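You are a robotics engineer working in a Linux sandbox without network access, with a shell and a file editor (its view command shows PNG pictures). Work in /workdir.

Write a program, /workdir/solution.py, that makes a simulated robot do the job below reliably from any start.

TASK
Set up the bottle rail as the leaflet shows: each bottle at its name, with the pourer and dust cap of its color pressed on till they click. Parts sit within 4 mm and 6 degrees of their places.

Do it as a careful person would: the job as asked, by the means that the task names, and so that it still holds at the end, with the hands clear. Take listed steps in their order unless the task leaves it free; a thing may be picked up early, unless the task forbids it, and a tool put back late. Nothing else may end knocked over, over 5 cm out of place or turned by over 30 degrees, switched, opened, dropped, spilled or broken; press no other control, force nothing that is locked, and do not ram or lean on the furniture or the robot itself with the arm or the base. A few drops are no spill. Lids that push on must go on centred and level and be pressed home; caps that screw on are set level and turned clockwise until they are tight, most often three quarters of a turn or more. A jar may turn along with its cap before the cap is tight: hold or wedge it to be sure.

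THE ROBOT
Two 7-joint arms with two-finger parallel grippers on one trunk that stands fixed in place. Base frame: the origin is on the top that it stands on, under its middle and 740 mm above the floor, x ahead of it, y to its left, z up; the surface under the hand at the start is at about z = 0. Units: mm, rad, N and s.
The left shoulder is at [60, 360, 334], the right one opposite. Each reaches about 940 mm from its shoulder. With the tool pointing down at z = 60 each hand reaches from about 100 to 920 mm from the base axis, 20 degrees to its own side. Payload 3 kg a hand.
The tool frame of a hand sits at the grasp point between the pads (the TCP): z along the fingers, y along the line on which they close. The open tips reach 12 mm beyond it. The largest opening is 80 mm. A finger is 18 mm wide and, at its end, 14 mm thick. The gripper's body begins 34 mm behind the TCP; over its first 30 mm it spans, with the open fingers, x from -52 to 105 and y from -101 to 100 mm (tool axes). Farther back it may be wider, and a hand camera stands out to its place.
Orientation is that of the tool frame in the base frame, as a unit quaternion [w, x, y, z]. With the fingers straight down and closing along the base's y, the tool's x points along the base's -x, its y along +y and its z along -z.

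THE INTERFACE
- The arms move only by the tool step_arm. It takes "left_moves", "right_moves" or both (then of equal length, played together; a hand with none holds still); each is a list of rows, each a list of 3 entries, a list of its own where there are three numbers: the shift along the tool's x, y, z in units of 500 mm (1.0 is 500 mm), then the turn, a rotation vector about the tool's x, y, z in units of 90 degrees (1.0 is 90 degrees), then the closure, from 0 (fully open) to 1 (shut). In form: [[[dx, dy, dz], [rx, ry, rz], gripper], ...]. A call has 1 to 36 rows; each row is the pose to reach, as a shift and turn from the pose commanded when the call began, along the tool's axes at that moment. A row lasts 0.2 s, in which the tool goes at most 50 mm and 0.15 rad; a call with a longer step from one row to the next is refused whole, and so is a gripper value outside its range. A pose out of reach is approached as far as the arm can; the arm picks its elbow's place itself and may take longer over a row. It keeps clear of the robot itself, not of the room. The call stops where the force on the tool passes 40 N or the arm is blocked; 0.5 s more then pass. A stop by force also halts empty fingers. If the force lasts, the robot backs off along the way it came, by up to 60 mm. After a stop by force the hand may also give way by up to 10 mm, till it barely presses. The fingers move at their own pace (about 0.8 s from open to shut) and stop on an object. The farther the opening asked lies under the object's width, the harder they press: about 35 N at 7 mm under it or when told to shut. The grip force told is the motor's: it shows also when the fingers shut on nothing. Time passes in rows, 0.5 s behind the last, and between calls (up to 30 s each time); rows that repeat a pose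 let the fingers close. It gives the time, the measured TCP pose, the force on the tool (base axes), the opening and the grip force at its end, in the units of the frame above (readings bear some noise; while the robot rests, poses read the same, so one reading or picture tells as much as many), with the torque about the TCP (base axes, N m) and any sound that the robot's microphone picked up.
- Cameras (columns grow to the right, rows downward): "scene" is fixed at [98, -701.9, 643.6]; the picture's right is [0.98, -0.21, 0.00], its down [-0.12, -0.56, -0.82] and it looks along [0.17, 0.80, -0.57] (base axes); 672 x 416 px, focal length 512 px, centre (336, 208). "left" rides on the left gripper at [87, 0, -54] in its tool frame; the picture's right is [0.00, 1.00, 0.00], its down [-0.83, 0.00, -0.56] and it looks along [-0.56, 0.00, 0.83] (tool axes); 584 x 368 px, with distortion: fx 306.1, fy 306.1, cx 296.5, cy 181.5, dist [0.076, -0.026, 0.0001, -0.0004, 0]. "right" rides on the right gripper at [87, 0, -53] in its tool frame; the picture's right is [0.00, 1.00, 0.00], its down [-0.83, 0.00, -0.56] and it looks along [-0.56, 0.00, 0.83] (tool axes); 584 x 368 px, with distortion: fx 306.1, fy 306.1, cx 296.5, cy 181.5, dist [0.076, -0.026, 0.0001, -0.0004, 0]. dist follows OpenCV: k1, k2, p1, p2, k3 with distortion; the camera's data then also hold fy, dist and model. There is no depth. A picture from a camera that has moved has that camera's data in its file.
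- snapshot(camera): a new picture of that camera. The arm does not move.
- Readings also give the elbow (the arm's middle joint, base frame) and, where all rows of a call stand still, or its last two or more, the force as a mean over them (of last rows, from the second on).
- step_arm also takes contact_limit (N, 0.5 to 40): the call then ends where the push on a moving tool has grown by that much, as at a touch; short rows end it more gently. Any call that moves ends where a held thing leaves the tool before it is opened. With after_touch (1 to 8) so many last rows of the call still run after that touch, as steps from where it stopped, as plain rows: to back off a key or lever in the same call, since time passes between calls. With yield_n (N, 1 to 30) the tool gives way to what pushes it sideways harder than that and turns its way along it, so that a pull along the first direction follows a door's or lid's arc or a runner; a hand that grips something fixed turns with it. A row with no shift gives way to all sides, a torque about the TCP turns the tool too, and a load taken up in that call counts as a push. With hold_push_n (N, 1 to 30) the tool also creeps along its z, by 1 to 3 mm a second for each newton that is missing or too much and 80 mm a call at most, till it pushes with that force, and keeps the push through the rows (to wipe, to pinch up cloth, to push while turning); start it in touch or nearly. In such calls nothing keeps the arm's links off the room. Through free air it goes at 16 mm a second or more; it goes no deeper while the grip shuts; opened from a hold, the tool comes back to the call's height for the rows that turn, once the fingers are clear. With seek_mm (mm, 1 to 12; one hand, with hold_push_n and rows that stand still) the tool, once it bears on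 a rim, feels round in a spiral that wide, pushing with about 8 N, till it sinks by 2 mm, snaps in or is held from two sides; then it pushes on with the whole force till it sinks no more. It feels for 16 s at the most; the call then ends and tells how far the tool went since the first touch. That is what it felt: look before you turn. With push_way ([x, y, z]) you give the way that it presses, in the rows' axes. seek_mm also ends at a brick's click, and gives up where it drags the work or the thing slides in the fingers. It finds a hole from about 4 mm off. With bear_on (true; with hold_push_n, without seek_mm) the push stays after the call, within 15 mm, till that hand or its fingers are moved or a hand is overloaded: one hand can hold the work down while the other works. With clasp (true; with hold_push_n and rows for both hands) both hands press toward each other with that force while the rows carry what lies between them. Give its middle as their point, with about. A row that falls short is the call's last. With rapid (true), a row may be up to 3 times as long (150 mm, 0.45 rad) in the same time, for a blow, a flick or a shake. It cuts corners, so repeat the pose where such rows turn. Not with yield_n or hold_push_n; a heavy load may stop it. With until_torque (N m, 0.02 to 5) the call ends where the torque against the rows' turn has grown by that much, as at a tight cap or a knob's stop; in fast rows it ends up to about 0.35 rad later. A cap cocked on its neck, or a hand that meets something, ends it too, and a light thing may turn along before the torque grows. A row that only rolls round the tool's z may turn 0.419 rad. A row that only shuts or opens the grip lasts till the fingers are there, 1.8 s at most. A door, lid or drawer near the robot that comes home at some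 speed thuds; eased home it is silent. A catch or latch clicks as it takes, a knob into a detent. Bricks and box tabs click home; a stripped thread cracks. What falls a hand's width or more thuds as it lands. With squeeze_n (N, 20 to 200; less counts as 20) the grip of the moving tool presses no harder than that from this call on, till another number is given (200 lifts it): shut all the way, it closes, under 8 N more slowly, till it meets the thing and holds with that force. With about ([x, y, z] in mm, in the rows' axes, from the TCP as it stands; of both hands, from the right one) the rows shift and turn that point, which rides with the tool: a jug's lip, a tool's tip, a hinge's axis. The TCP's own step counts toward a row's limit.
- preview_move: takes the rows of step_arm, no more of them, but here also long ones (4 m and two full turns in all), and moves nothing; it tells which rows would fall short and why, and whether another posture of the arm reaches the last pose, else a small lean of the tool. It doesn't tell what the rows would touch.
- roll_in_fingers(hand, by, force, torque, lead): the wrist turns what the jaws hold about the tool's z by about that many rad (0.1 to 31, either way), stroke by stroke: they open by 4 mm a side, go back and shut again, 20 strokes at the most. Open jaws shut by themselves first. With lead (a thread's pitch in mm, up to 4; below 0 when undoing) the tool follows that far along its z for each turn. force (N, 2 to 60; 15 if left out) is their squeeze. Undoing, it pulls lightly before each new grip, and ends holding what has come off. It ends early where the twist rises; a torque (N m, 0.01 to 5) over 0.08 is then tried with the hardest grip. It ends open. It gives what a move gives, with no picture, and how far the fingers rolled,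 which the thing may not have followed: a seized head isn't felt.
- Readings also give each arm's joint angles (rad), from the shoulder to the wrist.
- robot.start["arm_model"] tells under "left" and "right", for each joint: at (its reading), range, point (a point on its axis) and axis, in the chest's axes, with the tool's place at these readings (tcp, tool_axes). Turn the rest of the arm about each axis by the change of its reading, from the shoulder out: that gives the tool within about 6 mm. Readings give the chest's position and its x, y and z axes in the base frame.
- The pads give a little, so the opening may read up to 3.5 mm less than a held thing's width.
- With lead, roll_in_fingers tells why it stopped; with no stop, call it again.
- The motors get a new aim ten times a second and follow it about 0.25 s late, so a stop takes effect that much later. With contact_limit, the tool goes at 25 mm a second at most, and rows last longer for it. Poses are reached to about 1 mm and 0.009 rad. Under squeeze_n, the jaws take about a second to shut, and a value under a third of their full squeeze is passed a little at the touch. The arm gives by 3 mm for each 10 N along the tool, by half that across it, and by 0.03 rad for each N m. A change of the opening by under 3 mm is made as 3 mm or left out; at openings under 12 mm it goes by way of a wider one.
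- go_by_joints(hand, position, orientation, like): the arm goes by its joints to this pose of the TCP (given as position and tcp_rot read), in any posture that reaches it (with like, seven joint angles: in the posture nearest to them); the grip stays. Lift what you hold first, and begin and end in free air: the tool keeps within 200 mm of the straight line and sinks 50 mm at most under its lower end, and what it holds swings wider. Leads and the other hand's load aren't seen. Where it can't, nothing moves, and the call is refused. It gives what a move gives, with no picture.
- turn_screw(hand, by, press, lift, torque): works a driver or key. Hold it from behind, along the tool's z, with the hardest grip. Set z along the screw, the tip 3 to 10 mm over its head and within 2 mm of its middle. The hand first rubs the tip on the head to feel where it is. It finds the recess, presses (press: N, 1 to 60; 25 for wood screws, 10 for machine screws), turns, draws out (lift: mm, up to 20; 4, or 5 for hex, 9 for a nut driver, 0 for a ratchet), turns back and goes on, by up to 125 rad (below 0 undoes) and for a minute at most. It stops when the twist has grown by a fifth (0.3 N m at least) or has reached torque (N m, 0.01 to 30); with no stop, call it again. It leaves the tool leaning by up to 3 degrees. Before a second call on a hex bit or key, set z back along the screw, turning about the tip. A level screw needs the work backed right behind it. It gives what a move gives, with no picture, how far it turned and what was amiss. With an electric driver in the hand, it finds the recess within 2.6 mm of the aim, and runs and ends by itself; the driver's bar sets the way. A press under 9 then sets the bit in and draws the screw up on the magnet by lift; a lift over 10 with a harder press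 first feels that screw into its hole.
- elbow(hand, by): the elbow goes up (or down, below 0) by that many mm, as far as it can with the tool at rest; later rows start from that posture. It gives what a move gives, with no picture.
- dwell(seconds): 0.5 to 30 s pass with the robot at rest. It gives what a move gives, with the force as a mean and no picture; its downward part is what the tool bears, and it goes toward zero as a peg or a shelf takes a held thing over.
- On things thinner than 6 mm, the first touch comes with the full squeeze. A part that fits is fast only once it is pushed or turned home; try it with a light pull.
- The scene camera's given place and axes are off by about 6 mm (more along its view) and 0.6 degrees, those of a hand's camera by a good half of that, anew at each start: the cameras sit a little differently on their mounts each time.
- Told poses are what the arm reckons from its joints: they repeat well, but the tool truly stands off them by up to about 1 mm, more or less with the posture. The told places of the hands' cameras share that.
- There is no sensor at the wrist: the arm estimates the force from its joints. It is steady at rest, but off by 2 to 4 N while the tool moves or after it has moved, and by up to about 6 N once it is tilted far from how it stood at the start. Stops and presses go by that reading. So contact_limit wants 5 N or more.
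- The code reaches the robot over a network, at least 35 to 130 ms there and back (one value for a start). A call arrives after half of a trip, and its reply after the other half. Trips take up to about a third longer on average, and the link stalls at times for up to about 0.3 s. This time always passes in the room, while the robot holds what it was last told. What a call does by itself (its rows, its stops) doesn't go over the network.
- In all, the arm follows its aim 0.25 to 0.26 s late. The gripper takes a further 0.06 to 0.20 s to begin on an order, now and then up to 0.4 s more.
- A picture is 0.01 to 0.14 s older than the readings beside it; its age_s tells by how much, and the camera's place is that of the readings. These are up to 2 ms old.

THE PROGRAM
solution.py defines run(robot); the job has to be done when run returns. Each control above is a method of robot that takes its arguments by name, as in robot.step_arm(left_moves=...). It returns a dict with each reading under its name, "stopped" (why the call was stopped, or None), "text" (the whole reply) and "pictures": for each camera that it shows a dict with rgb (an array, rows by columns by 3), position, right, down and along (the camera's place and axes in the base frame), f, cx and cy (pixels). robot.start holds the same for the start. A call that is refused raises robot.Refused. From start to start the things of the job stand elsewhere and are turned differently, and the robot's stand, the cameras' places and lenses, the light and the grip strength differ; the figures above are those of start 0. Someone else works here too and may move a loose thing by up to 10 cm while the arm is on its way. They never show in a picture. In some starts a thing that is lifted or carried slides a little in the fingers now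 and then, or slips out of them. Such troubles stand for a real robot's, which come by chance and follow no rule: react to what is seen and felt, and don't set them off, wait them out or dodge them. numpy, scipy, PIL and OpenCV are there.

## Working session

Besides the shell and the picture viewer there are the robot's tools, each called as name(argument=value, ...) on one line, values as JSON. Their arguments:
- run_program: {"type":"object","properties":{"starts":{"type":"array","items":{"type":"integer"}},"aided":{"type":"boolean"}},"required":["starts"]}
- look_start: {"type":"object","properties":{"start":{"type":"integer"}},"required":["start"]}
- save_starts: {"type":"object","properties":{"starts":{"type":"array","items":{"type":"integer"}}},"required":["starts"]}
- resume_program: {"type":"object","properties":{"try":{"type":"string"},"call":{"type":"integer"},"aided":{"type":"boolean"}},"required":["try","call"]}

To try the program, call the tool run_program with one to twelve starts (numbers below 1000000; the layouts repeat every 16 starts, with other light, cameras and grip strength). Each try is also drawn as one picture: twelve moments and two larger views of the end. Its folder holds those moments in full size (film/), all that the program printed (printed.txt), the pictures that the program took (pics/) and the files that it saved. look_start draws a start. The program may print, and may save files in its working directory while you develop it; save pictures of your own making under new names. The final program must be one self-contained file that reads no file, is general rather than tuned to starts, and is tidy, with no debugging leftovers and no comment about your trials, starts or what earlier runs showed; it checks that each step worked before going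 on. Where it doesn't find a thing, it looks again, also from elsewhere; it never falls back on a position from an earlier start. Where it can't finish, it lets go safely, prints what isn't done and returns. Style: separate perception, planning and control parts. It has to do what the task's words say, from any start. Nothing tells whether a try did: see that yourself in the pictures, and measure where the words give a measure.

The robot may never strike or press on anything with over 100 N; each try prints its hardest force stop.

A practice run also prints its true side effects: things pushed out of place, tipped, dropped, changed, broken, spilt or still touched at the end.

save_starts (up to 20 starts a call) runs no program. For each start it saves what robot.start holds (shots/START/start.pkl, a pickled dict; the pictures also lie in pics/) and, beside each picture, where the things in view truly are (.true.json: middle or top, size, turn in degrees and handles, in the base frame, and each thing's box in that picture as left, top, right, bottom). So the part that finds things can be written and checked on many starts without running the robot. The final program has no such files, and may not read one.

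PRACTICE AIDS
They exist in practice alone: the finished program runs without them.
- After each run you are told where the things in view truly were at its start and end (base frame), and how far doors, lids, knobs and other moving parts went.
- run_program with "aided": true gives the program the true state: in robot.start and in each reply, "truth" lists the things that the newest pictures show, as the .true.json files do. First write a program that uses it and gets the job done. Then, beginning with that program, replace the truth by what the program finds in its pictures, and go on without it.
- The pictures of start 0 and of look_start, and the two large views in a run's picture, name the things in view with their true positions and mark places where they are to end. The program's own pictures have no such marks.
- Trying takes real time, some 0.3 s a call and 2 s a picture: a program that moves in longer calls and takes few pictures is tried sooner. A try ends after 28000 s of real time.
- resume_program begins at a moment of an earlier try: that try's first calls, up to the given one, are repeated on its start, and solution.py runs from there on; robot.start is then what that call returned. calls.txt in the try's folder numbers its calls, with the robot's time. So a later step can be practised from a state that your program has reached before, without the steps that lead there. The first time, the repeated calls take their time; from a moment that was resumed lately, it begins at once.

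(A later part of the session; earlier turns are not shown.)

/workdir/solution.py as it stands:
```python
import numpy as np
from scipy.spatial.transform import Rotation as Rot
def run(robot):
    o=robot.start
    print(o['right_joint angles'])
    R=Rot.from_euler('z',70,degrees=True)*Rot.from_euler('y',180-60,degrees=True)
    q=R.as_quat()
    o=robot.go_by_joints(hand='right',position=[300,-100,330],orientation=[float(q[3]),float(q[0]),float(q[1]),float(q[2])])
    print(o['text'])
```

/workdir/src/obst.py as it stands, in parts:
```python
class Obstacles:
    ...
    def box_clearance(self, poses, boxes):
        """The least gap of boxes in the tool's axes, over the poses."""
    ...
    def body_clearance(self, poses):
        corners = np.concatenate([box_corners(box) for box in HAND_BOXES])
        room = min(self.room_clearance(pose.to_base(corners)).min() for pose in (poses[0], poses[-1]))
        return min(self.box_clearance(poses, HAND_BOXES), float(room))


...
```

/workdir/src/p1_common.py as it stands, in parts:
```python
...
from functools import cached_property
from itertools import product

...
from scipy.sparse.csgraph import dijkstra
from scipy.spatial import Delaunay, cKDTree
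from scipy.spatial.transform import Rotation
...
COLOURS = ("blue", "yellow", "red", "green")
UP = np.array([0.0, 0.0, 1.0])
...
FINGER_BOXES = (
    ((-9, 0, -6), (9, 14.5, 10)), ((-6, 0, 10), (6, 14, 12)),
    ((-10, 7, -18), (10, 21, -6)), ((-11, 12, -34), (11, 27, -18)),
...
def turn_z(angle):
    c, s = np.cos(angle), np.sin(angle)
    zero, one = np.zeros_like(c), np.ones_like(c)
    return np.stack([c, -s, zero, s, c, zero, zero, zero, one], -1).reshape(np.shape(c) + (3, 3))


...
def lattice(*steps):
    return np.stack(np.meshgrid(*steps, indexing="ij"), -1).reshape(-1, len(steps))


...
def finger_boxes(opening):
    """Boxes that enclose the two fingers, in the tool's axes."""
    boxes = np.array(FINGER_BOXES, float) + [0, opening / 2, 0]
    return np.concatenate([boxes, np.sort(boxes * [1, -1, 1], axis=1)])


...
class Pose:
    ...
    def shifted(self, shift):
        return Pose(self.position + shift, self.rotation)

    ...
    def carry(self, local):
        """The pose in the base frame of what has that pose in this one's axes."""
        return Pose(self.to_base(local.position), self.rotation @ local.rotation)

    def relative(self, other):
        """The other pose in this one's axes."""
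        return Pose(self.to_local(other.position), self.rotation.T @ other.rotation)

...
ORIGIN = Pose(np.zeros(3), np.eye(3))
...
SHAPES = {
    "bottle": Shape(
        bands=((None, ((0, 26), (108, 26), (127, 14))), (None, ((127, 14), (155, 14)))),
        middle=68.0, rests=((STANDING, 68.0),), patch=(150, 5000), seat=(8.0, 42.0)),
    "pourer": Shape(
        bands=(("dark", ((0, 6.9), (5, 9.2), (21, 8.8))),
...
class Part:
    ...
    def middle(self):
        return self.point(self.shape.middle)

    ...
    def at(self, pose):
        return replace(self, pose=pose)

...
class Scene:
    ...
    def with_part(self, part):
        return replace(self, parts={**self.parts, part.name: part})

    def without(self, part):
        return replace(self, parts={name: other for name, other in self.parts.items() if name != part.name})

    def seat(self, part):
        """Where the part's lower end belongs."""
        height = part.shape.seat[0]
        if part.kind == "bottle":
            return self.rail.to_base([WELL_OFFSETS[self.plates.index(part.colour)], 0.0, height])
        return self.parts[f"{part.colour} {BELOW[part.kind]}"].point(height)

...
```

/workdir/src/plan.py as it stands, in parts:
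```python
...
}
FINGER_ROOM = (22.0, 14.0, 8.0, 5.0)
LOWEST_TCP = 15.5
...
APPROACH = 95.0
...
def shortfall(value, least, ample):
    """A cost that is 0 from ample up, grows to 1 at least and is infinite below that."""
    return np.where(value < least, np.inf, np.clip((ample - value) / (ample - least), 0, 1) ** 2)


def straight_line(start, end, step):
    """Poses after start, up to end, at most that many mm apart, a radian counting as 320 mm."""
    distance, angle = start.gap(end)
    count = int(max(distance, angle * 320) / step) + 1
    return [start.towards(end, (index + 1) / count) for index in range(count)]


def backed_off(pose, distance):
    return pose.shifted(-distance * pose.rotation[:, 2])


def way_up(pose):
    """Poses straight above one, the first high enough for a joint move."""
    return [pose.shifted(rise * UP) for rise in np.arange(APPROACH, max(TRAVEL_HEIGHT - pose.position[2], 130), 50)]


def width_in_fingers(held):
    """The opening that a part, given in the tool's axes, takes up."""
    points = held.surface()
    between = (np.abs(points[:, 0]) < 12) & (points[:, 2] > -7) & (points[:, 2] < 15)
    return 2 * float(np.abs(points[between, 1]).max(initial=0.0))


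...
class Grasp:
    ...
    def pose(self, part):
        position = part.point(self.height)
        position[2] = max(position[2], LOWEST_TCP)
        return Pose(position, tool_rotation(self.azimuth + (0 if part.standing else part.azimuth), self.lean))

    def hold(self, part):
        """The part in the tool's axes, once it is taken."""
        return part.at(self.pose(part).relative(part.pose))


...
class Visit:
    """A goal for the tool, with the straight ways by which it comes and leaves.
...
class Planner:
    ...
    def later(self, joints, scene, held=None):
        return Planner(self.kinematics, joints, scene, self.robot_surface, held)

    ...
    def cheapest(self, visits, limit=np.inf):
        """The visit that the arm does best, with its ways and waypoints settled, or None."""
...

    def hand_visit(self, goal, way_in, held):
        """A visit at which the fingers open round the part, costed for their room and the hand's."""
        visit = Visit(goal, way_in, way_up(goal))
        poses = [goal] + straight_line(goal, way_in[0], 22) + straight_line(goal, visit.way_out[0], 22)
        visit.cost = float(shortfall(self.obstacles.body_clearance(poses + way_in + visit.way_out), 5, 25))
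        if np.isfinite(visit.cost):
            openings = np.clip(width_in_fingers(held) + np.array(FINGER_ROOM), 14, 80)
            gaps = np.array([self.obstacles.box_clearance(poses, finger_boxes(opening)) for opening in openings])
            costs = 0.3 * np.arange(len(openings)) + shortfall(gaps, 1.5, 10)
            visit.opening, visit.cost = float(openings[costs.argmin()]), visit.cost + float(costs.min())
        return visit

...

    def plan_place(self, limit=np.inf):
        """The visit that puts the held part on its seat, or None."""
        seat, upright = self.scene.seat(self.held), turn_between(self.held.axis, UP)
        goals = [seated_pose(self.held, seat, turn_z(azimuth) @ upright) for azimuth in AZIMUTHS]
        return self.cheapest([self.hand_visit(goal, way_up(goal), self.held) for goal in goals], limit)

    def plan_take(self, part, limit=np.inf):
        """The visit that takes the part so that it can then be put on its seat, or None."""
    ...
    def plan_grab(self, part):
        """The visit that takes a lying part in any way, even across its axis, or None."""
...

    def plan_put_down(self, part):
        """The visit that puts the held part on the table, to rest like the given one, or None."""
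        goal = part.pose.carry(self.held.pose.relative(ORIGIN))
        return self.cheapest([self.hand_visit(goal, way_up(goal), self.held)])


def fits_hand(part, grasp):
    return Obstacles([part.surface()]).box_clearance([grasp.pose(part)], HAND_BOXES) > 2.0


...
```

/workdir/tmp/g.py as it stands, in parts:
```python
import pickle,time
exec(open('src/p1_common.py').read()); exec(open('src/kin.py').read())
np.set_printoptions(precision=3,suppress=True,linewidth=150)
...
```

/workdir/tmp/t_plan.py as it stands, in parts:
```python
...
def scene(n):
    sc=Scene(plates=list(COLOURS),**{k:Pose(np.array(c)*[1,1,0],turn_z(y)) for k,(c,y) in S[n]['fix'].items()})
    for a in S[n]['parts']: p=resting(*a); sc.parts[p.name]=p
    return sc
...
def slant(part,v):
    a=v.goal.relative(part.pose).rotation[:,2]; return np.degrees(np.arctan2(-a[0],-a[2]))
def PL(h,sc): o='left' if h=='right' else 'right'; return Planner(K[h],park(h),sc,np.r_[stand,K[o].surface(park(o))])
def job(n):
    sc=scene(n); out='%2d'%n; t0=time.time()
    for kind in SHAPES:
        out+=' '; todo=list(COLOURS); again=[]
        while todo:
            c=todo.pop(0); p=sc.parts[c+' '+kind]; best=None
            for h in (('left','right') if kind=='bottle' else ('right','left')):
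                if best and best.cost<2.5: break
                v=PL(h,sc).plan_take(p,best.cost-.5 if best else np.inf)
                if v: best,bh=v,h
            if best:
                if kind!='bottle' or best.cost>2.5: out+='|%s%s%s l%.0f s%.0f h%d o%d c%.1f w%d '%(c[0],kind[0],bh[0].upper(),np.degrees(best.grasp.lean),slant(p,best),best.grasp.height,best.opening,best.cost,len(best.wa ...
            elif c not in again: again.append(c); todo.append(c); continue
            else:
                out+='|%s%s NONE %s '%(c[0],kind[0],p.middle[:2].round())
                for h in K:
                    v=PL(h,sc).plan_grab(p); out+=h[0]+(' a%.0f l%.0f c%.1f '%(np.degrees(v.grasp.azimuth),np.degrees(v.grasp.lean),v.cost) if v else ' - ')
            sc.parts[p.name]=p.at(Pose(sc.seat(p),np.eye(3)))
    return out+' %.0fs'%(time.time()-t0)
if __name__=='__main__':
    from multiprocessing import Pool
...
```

```bash
cd /workdir; python3 - <<'E'
s=open('src/p1_common.py').read()
s=s.replace("((-9, 0, -6), (9, 14.5, 10))","((-9, 0, -6), (9, 14, 10))").replace("from scipy.spatial import Delaunay, cKDTree","from scipy.spatial import cKDTree")
open('src/p1_common.py','w').write(s)
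s=open('src/plan.py').read()
a=s.index("    def hand_visit("); b=s.index("    def plan_place(")
s=s[:a]+'''    def hand_visit(self, goal, way_in, way_out, held):
        """A visit at which the fingers open round the part, costed for their room and the hand's."""
        poses = [goal] + straight_line(goal, way_in[0], 22) + straight_line(goal, way_out[0], 22)
        cost = float(shortfall(self.obstacles.body_clearance(poses), 5, 25))
        if not np.isfinite(cost):
            return Visit(goal, way_in, way_out, cost)
        openings = np.clip(width_in_fingers(held) + np.array(FINGER_ROOM), 12.5, 80)
        gaps = np.array([self.obstacles.box_clearance(poses, finger_boxes(opening)) for opening in openings])
        costs = 0.3 * np.arange(len(openings)) + 3.5 * shortfall(gaps, -1.5, 8) ** 1.5
        way_in, way_out = (way[:1] + list(takewhile(lambda pose: self.obstacles.body_clearance([pose]) > 15, way[1:]))
                           for way in (way_in, way_out))
        return Visit(goal, way_in, way_out, cost + float(costs.min()), float(openings[costs.argmin()]))

    def taking(self, part, grasp):
        goal = grasp.pose(part)
        hover = backed_off(goal, APPROACH)
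        way_in = [hover] + [hover.shifted(rise * UP) for rise in np.arange(50, 260 - hover.position[2], 50)]
        way_out = way_up(goal) if part.standing else way_in
        return replace(self.hand_visit(goal, way_in, way_out, grasp.hold(part)), grasp=grasp)

    def letting_go(self, goal):
        return self.hand_visit(goal, way_up(goal), way_up(goal), self.held)

'''+s[b:]
s=s.replace("self.cheapest([self.hand_visit(goal, way_up(goal), self.held) for goal in goals], limit)","self.cheapest([self.letting_go(goal) for goal in goals], limit)")
a=s.index("    def plan_put_down("); b=s.index("def fits_hand")
s=s[:a]+'''    def plan_put_down(self, part, limit=np.inf):
        """The visit that puts the held part on the table, to rest like the given one, or None."""
        return self.cheapest([self.letting_go(part.pose.carry(self.held.pose.relative(ORIGIN)))], limit)

    def free_spots(self, near, count=5):
        """Places on the table between the arms' feet with much room round them."""
        spots = lattice(np.arange(170, 600, 20.0), np.arange(-450, 451, 20.0))
        low = self.obstacles.points[self.obstacles.points[:, 2] < 250, :2]
        worth = np.minimum(cKDTree(low).query(spots)[0], 140) - 0.06 * np.linalg.norm(spots - near[:2], axis=1)
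        for _ in range(count):
            spot = spots[worth.argmax()]
            worth[np.linalg.norm(spots - spot, axis=1) < 90] = -np.inf
            yield spot


def plan_move_aside(part, carrier, takers):
    """Where and how turned the carrier best puts the part down, so that one of the takers can seat it."""
    best, limit = None, np.inf
    for spot in carrier.free_spots(part.middle):
        for turn in np.radians([0, 45, -45, 90, -90, 135, -135, 180]):
            position = np.r_[spot, part.pose.position[2]]
            moved = part.at(Pose(position, turn_z(turn) @ part.pose.rotation))
            put = carrier.plan_put_down(moved, min(limit, 3.0))
            for taker in takers if put else ():
                take = taker.later(taker.joints, taker.scene.with_part(moved)).plan_take(moved, min(limit, 4.0))
                if take and take.cost + put.cost < limit:
                    best, limit = moved, take.cost + put.cost
            if limit < 3.2:
                return best
        if best:
            return best
    return None


'''+s[b:]
s=s.replace("FINGER_ROOM = (22.0, 14.0, 8.0, 5.0)","FINGER_ROOM = (20.0, 13.0, 8.0, 4.5)")
open('src/plan.py','w').write(s)
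s=open('src/p1_common.py').read().replace("from itertools import product","from itertools import product, takewhile"); open('src/p1_common.py','w').write(s)
s=open('tmp/t_plan.py').read()
a=s.index("def job(n):"); b=s.index("if __name__")
s=s[:a]+'''def direct(sc,p):
    best=bh=None
    for h in (('left','right') if p.kind=='bottle' else ('right','left')):
        if best and best.cost<2.5: break
        v=PL(h,sc).plan_take(p,best.cost-.5 if best else np.inf)
        if v: best,bh=v,h
    return best,bh
def job(n):
    sc=scene(n); out='%2d'%n; t0=time.time()
    for kind in SHAPES:
        out+=' '; todo=list(COLOURS); again=[]
        while todo:
            c=todo.pop(0); p=sc.parts[c+' '+kind]; best,bh=direct(sc,p)
            if best and best.cost<4.5:
                if best.cost>3: out+='|%s%s%s l%.0f s%.0f h%d o%d c%.1f w%d '%(c[0],kind[0],bh[0].upper(),np.degrees(best.grasp.lean),slant(p,best),best.grasp.height,best.opening,best.cost,len(best.waypoints))
            elif c not in again: again.append(c); todo.append(c); continue
            else:
                out+='|%s%s HARD %s %s '%(c[0],kind[0],best and round(best.cost,1),p.middle[:2].round()); t1=time.time()
                G=[(v.cost,h,v) for h in K for v in [PL(h,sc).plan_grab(p)] if v]
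                if G:
                    _,h,v=min(G); out+=h[0]+' a%.0f l%.0f h%d c%.1f '%(np.degrees(v.grasp.azimuth),np.degrees(v.grasp.lean),v.grasp.height,v.cost); t2=time.time()
                    m=plan_move_aside(p,PL(h,sc).later(v.posture,sc.without(p),v.grasp.hold(p)),[PL(k,sc) for k in ('right','left')])
                    out+='-> %s %.0fs+%.0fs '%(m and m.middle[:2].round(),t2-t1,time.time()-t2)
                else: out+='NO GRAB'
            sc.parts[p.name]=p.at(Pose(sc.seat(p),np.eye(3)))
    return out+' %.0fs'%(time.time()-t0)
'''+s[b:]
open('tmp/t_plan.py','w').write(s)
E
cd tmp; export OMP_NUM_THREADS=1 OPENBLAS_NUM_THREADS=1; (time python3 t_plan.py) > plan.out 2>&1 &
sleep 1; cd /workdir; cat runs/007_start32/solution.py | sed -n '/^def run/,$p'; cat runs/007_start32/printed.txt | cut -c1-220 | head -90
```

```text
def run(robot):
    b=B(robot)
    def get(n): return [t for t in b.last['truth'] if n in t['name']][0]
    W=np.array([338+111*np.cos(np.radians(9)),52+111*np.sin(np.radians(9)),0])
    P=np.array([394,327,0.]); X=np.array([1.,0,0]); Y=np.array([0,1.,0])
    R=DOWN
    b.move('left',P+220*Z,R,quiet=True); b.move('left',P+143*Z,R,step=20); b.grip('left',1)
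    b.move('left',P+310*Z,quiet=True); b.move('left',W+310*Z,quiet=True); b.move('left',W+205*Z,quiet=True); b.snap('left'); b.truth('lime')
    for o in (5,3.5,2.5):
        b.move('left',W+o*X+202*Z,quiet=True); b.move('left',W+o*X+175*Z,contact_limit=8); b.snap('left'); b.truth('lime'); b.move('left',W+o*X+202*Z,quiet=True)
    for o in (3.5,2.5,4.5):
        b.move('left',W+o*Y+202*Z,quiet=True); b.move('left',W+o*Y+175*Z,contact_limit=8); b.snap('left'); b.truth('lime')
        if o<4: b.move('left',W+o*Y+202*Z,quiet=True)
    b.push('left',10,n=10,seek_mm=6); b.snap('left'); b.truth('lime','rail')
    p=b.pose('left')[0]; b.move('left',[p[0],p[1],140],contact_limit=8); b.snap('left'); b.truth('lime','rail')
    b.grip('left',0); b.move('left',W+260*Z); b.snap('left'); b.truth('lime','rail'); N=np.array(get('lime')['centre'])*[1,1,0]
    b.move('left',[450,330,330],DOWN,quiet=True)
    az=-70; d=np.array([np.cos(np.radians(az))*np.cos(np.radians(20)),np.sin(np.radians(az))*np.cos(np.radians(20)),np.sin(np.radians(20))]); a=20
    C=np.array([423,-279,19.])-6.5*d; R=Rz(az)@Ry(a)@DOWN; G=C+[0,0,1.5]+2*d
    b.joints('right',G+200*Z,R); b.move('right',G+70*Z,g=.45); b.snap('right'); print(b.move('right',G,contact_limit=8)['right_joint angles']); b.snap('right'); b.grip('right',1); b.snap('right'); b.truth('red pourer')
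    b.move('right',G+260*Z); R2=Rz(99)@Ry(a-70)@DOWN
    b.joints('right',[380,-100,280],R2); b.snap('right'); b.truth('red pourer')
    off=np.array(get('red pourer')['centre'])-b.pose('right')[0]; print(off); T=N-off
    b.move('right',T+230*Z); b.move('right',T+205*Z); b.snap('right'); b.truth('red pourer')
    for o in (7,5.5,4,3,2):
        b.move('right',T+o*X+205*Z,quiet=True); r=b.move('right',T+o*X+172*Z,contact_limit=7); b.snap('right'); b.truth('red pourer','lime')
        if b.pose('right')[0][2]+off[2]<183: break
        b.move('right',T+o*X+205*Z,quiet=True)
    b.move('right',b.cmd['right'][0]-12*Z,contact_limit=20,step=1); b.snap('right'); b.truth('red pourer','lime')
    b.width('right',50); b.move('right',b.cmd['right'][0]+60*Z); b.snap('right'); b.truth('red pourer','lime'); N=np.array(get('red pourer')['centre'])*[1,1,0]
    b.move('right',[380,-100,300],quiet=True)
    P=np.array([279,-166,0.]); d=np.array([np.cos(np.radians(125)),np.sin(np.radians(125)),0]); a=40
    R=Rz(125)@Ry(a)@DOWN; G=P+17*Z+d*6
    b.joints('right',P+280*Z,R); b.move('right',G+60*Z,R,g=.6); b.snap('right'); b.move('right',G,R,contact_limit=8); b.snap('right'); b.width('right',11); b.snap('right'); b.truth('green dust')
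    b.move('right',P+270*Z,R); R2=Rz(99)@Ry(a-94)@DOWN
    b.joints('right',[380,-100,280],R2); b.snap('right'); b.truth('green dust')
    off=np.array(get('green dust')['centre'])-b.pose('right')[0]; print(off); T=N-off
    b.move('right',T+250*Z); b.move('right',T+234*Z); b.snap('right'); b.truth('green dust')
    for o in (5,4,3,2,1):
        b.move('right',T+o*Y+234*Z,quiet=True); r=b.move('right',T+o*Y+194*Z,contact_limit=7); b.snap('right'); b.truth('green dust','red pourer')
        if b.pose('right')[0][2]+off[2]<208: break
        b.move('right',T+o*Y+234*Z,quiet=True)
    b.move('right',b.cmd['right'][0]-12*Z,contact_limit=20,step=1); b.snap('right'); b.truth('green dust','red pourer')
    b.width('right',35); b.move('right',b.cmd['right'][0]+60*Z); b.snap('right'); b.truth('green dust','red pourer')
    b.save()
mv l [394. 327. 143.] err [ 0.7  0.5 -0.1] [ 0.     0.002 -0.004]  F [-0.4, 1.0, 0.6] w 80.0 0.0 t 3.0
grip l 0 -> 26.9 27.1 [-0.4, 0.5, 0.4] None 4.3
   T small lime juice bottle [447.0, 68.0, 140.0] 0 7.0 [62.0, 217.0]
mv l [452.6  69.4 175. ] err [-0.6  0.4 -0.2] [0.002 0.    0.002]  F [-2.2, 0.4, -3.2] w 26.9 27.3 t 11.4
   T small lime juice bottle [450.0, 69.0, 110.0] 1 7.0 [32.0, 188.0]
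mv l [451.1  69.4 175. ] err [ 0.2 -0.2 -0.6] [ 0.    -0.004  0.002]  F [-1.6, 1.2, -3.2] w 26.9 26.9 t 14.7
   T small lime juice bottle [450.0, 68.0, 109.0] 1 7.0 [31.0, 187.0]
mv l [450.1  69.4 175. ] err [-0.1  0.5  0.3] [ 0.    -0.004  0.002]  F [-2.0, 1.2, -2.3] w 26.9 27.0 t 18.0
   T small lime juice bottle [449.0, 69.0, 110.0] 1 7.0 [32.0, 188.0]
mv l [447.6  72.9 175. ] err [-0.  -0.4  0.5] [ 0.008 -0.008  0.002]  F [-0.5, -0.7, -1.8] w 26.9 27.0 t 21.4
   T small lime juice bottle [447.0, 71.0, 110.0] 1 6.0 [32.0, 188.0]
mv l [447.6  71.9 175. ] err [0.1 0.1 2.8] [ 0.002 -0.006  0.002]  F [-1.4, -0.5, -2.8] w 26.7 27.0 t 24.8
   T small lime juice bottle [447.0, 70.0, 112.0] 0 6.0 [34.0, 190.0]
mv l [447.6  73.9 175. ] err [ 0.3 -0.5  0. ] [ 0.006 -0.006  0.002]  F [0.0, -0.5, -2.7] w 26.7 26.9 t 28.1
   T small lime juice bottle [447.0, 72.0, 109.0] 1 6.0 [32.0, 187.0]
push 10 [448.0, 73.9, 150.5] [-3.4, -2.1, 6.0] 26.9 None 46.7
   >> ['the left tool went since the first touch: [-0.4, 1.0, -0.8]']
   T bottle rail [338.0, 52.0, 25.0] 0 9.0 [0.0, 50.0]
   T small lime juice bottle [448.0, 72.0, 86.0] 1 9.0 [8.0, 164.0]
mv l [448.   73.9 140. ] err [-0.3  0.3 10.5] [ 0.01  -0.006  0.   ] stopped in row 1 (left hand): the force on the tool changed  F [-0.7, -2.2, -1.0] w 26.9 26.6 t 47.8
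   T bottle rail [338.0, 52.0, 25.0] 0 9.0 [0.0, 50.0]
   T small lime juice bottle [447.0, 72.0, 86.0] 1 9.0 [8.0, 164.0]
grip l 80 -> 79.8 0.0 [-1.4, 0.1, -0.5] None 49.1
mv l [447.6  69.4 260. ] err [-1.2  1.8  0.4] [-0.004 -0.002  0.   ]  F [-0.5, 0.3, -0.5] w 79.8 0.0 t 50.3
   T bottle rail [338.0, 52.0, 25.0] 0 9.0 [0.0, 50.0]
   T small lime juice bottle [447.0, 71.0, 86.0] 0 9.0 [8.0, 163.0]
gj r [ 421.6 -275.   219. ] err [-0.4 -0.4 -0.7] [-0.489, -0.356, 0.607, 2.691, 0.665, 0.97, 0.855] None 54.0
mv r [ 421.6 -275.    89. ] err [-0.3  0.5  0.4] [ 0.006 -0.    -0.001]  F [-2.1, -1.1, -1.5] w 44.1 0.1 t 55.2
mv r [ 421.6 -275.    19. ] err [-0.3  0.2 -0.7] [ 0.003 -0.001  0.   ]  F [-2.3, 0.2, -1.1] w 44.1 0.0 t 58.6
[-0.426, 0.401, 0.564, 2.679, 0.553, 0.241, 0.785]
grip r 0 -> 29.2 27.4 [-2.1, 0.2, -1.3] None 60.2
   T red pourer [422.0, -279.0, 19.0] 70 123.0 [-9.0, 46.0]
mv r [ 421.6 -275.   279. ] err [-0.6  0.  -0.4] [ 0.005 -0.002  0.001]  F [-3.0, -0.8, -3.5] w 29.2 27.0 t 62.1
gj r [ 380 -100  280] err [0.1 0.2 0.2] [1.667, -1.23, -1.428, 2.786, -0.682, 0.571, -0.841] None 66.4
   T red pourer [381.0, -98.0, 284.0] 6 -76.0 [249.0, 320.0]
[0.9 1.8 3.8]
mv r [446.1  69.2 226.2] err [0.2 0.6 0.1] [-0.001  0.001 -0.002]  F [-4.6, -1.4, -1.9] w 29.2 26.8 t 68.2
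mv r [446.1  69.2 201.2] err [-0.1  0.5 -0.2] [-0.002 -0.    -0.001]  F [-5.1, -2.1, -2.4] w 29.2 27.1 t 69.0
   T red pourer [447.0, 71.0, 205.0] 6 -76.0 [170.0, 241.0]
mv r [453.1  69.2 168.2] err [-0.2  0.5 10. ] [-0.004  0.001 -0.001] stopped in row 1 (right hand): the force on the tool changed F [-3.9, -2.9, 1.3] w 29.2 27.3 t 71.8
   T small lime juice bottle [449.0, 71.0, 86.0] 1 9.0 [8.0, 164.0]
   T red pourer [453.0, 71.0, 183.0] 6 -76.0 [147.0, 218.0]
mv r [453.1  69.2 166.2] err [-0.2  0.  11.9] [-0.003 -0.002  0.001] stopped in row 10 (right hand): the force on the tool change F [-4.2, 0.2, 0.3] w 29.2 27.1 t 74.5
   T small lime juice bottle [449.0, 71.0, 86.0] 1 9.0 [8.0, 164.0]
   T red pourer [453.0, 71.0, 182.0] 6 -76.0 [147.0, 218.0]
grip r 50.0 -> 50.2 0.0 [-3.1, -1.5, -0.2] None 75.6
mv r [453.1  69.2 238.1] err [ 0.1  0.3 -0.1] [-0.001 -0.     0.001]  F [-4.1, -1.5, -3.2] w 50.2 0.1 t 76.7
   T small lime juice bottle [448.0, 71.0, 86.0] 0 9.0 [8.0, 163.0]
   T red pourer [448.0, 71.0, 177.0] 0 -75.0 [142.0, 211.0]
gj r [ 279. -166.  280.] err [ 0.1  0.6 -0.3] [1.504, -0.597, -0.384, 2.763, -0.768, 1.477, -0.663] None 80.8
mv r [ 275.6 -161.1   77. ] err [-0.4 -0.4 -0.4] [ 0.003  0.005 -0.   ]  F [-0.5, -2.3, -3.1] w 32.1 0.1 t 82.3
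mv r [ 275.6 -161.1   17. ] err [-0.4 -0.  -0.2] [ 0.004  0.002 -0.001]  F [-1.0, -1.2, 0.8] w 32.1 0.1 t 85.4
grip r 11.0 -> 11.1 0.1 [-1.4, -1.1, 0.8] None 86.7
   T green dust cap [229.0, -121.0, 8.0] 93 -134.0 [-5.0, 21.0]
mv r [ 279. -166.  270.] err [-0.1 -0.7 -0.4] [ 0.003 -0.005 -0.002]  F [-0.9, 0.6, -1.6] w 11.1 0.1 t 88.5
gj r [ 380 -100  280] err [-0.1 -0.3  0.2] [0.981, -0.436, -0.557, 2.749, 1.066, 0.789, -2.089] None 91.8
   T green dust cap [229.0, -121.0, 8.0] 93 -134.0 [-5.0, 21.0]
[-150.9  -20.7 -272.2]
mv r [598.9  91.7 522.2] err [-0.2  0.  -1. ] [-0.005  0.005  0.002]  F [-3.2, -1.2, -2.7] w 11.1 0.1 t 94.3
mv r [598.9  91.7 506.2] err [-0.3 -0.1 -0.1] [-0.001 -0.001 -0.001]  F [-3.6, -1.3, -1.3] w 11.1 0.0 t 95.1
   T green dust cap [229.0, -121.0, 8.0] 93 -134.0 [-5.0, 21.0]
mv r [598.9  96.7 466.2] err [-0.3 -0.9  0.1] [-0.002 -0.003  0.001]  F [-2.7, -0.8, -0.7] w 11.1 0.0 t 98.1
   T red pourer [448.0, 71.0, 177.0] 0 -75.0 [142.0, 211.0]
   T green dust cap [229.0, -121.0, 8.0] 93 -134.0 [-5.0, 21.0]
mv r [598.9  96.7 454.2] err [ 0.  -0.2  0. ] [-0.002 -0.     0.002]  F [-2.9, -0.7, -0.5] w 11.1 0.0 t 101.2
   T red pourer [448.0, 71.0, 177.0] 0 -75.0 [142.0, 211.0]
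   T green dust cap [229.0, -121.0, 8.0] 93 -134.0 [-5.0, 21.0]
grip r 35.0 -> 35.1 0.1 [-2.7, -0.8, -0.3] None 102.5
mv r [598.9  96.7 514.2] err [-0.3  0.   0. ] [-0.002  0.003  0.001]  F [-3.1, -0.5, -2.2] w 35.1 0.1 t 103.5
   T red pourer [448.0, 71.0, 177.0] 0 -75.0 [142.0, 211.0]
   T green dust cap [229.0, -121.0, 8.0] 93 -134.0 [-5.0, 21.0]
```

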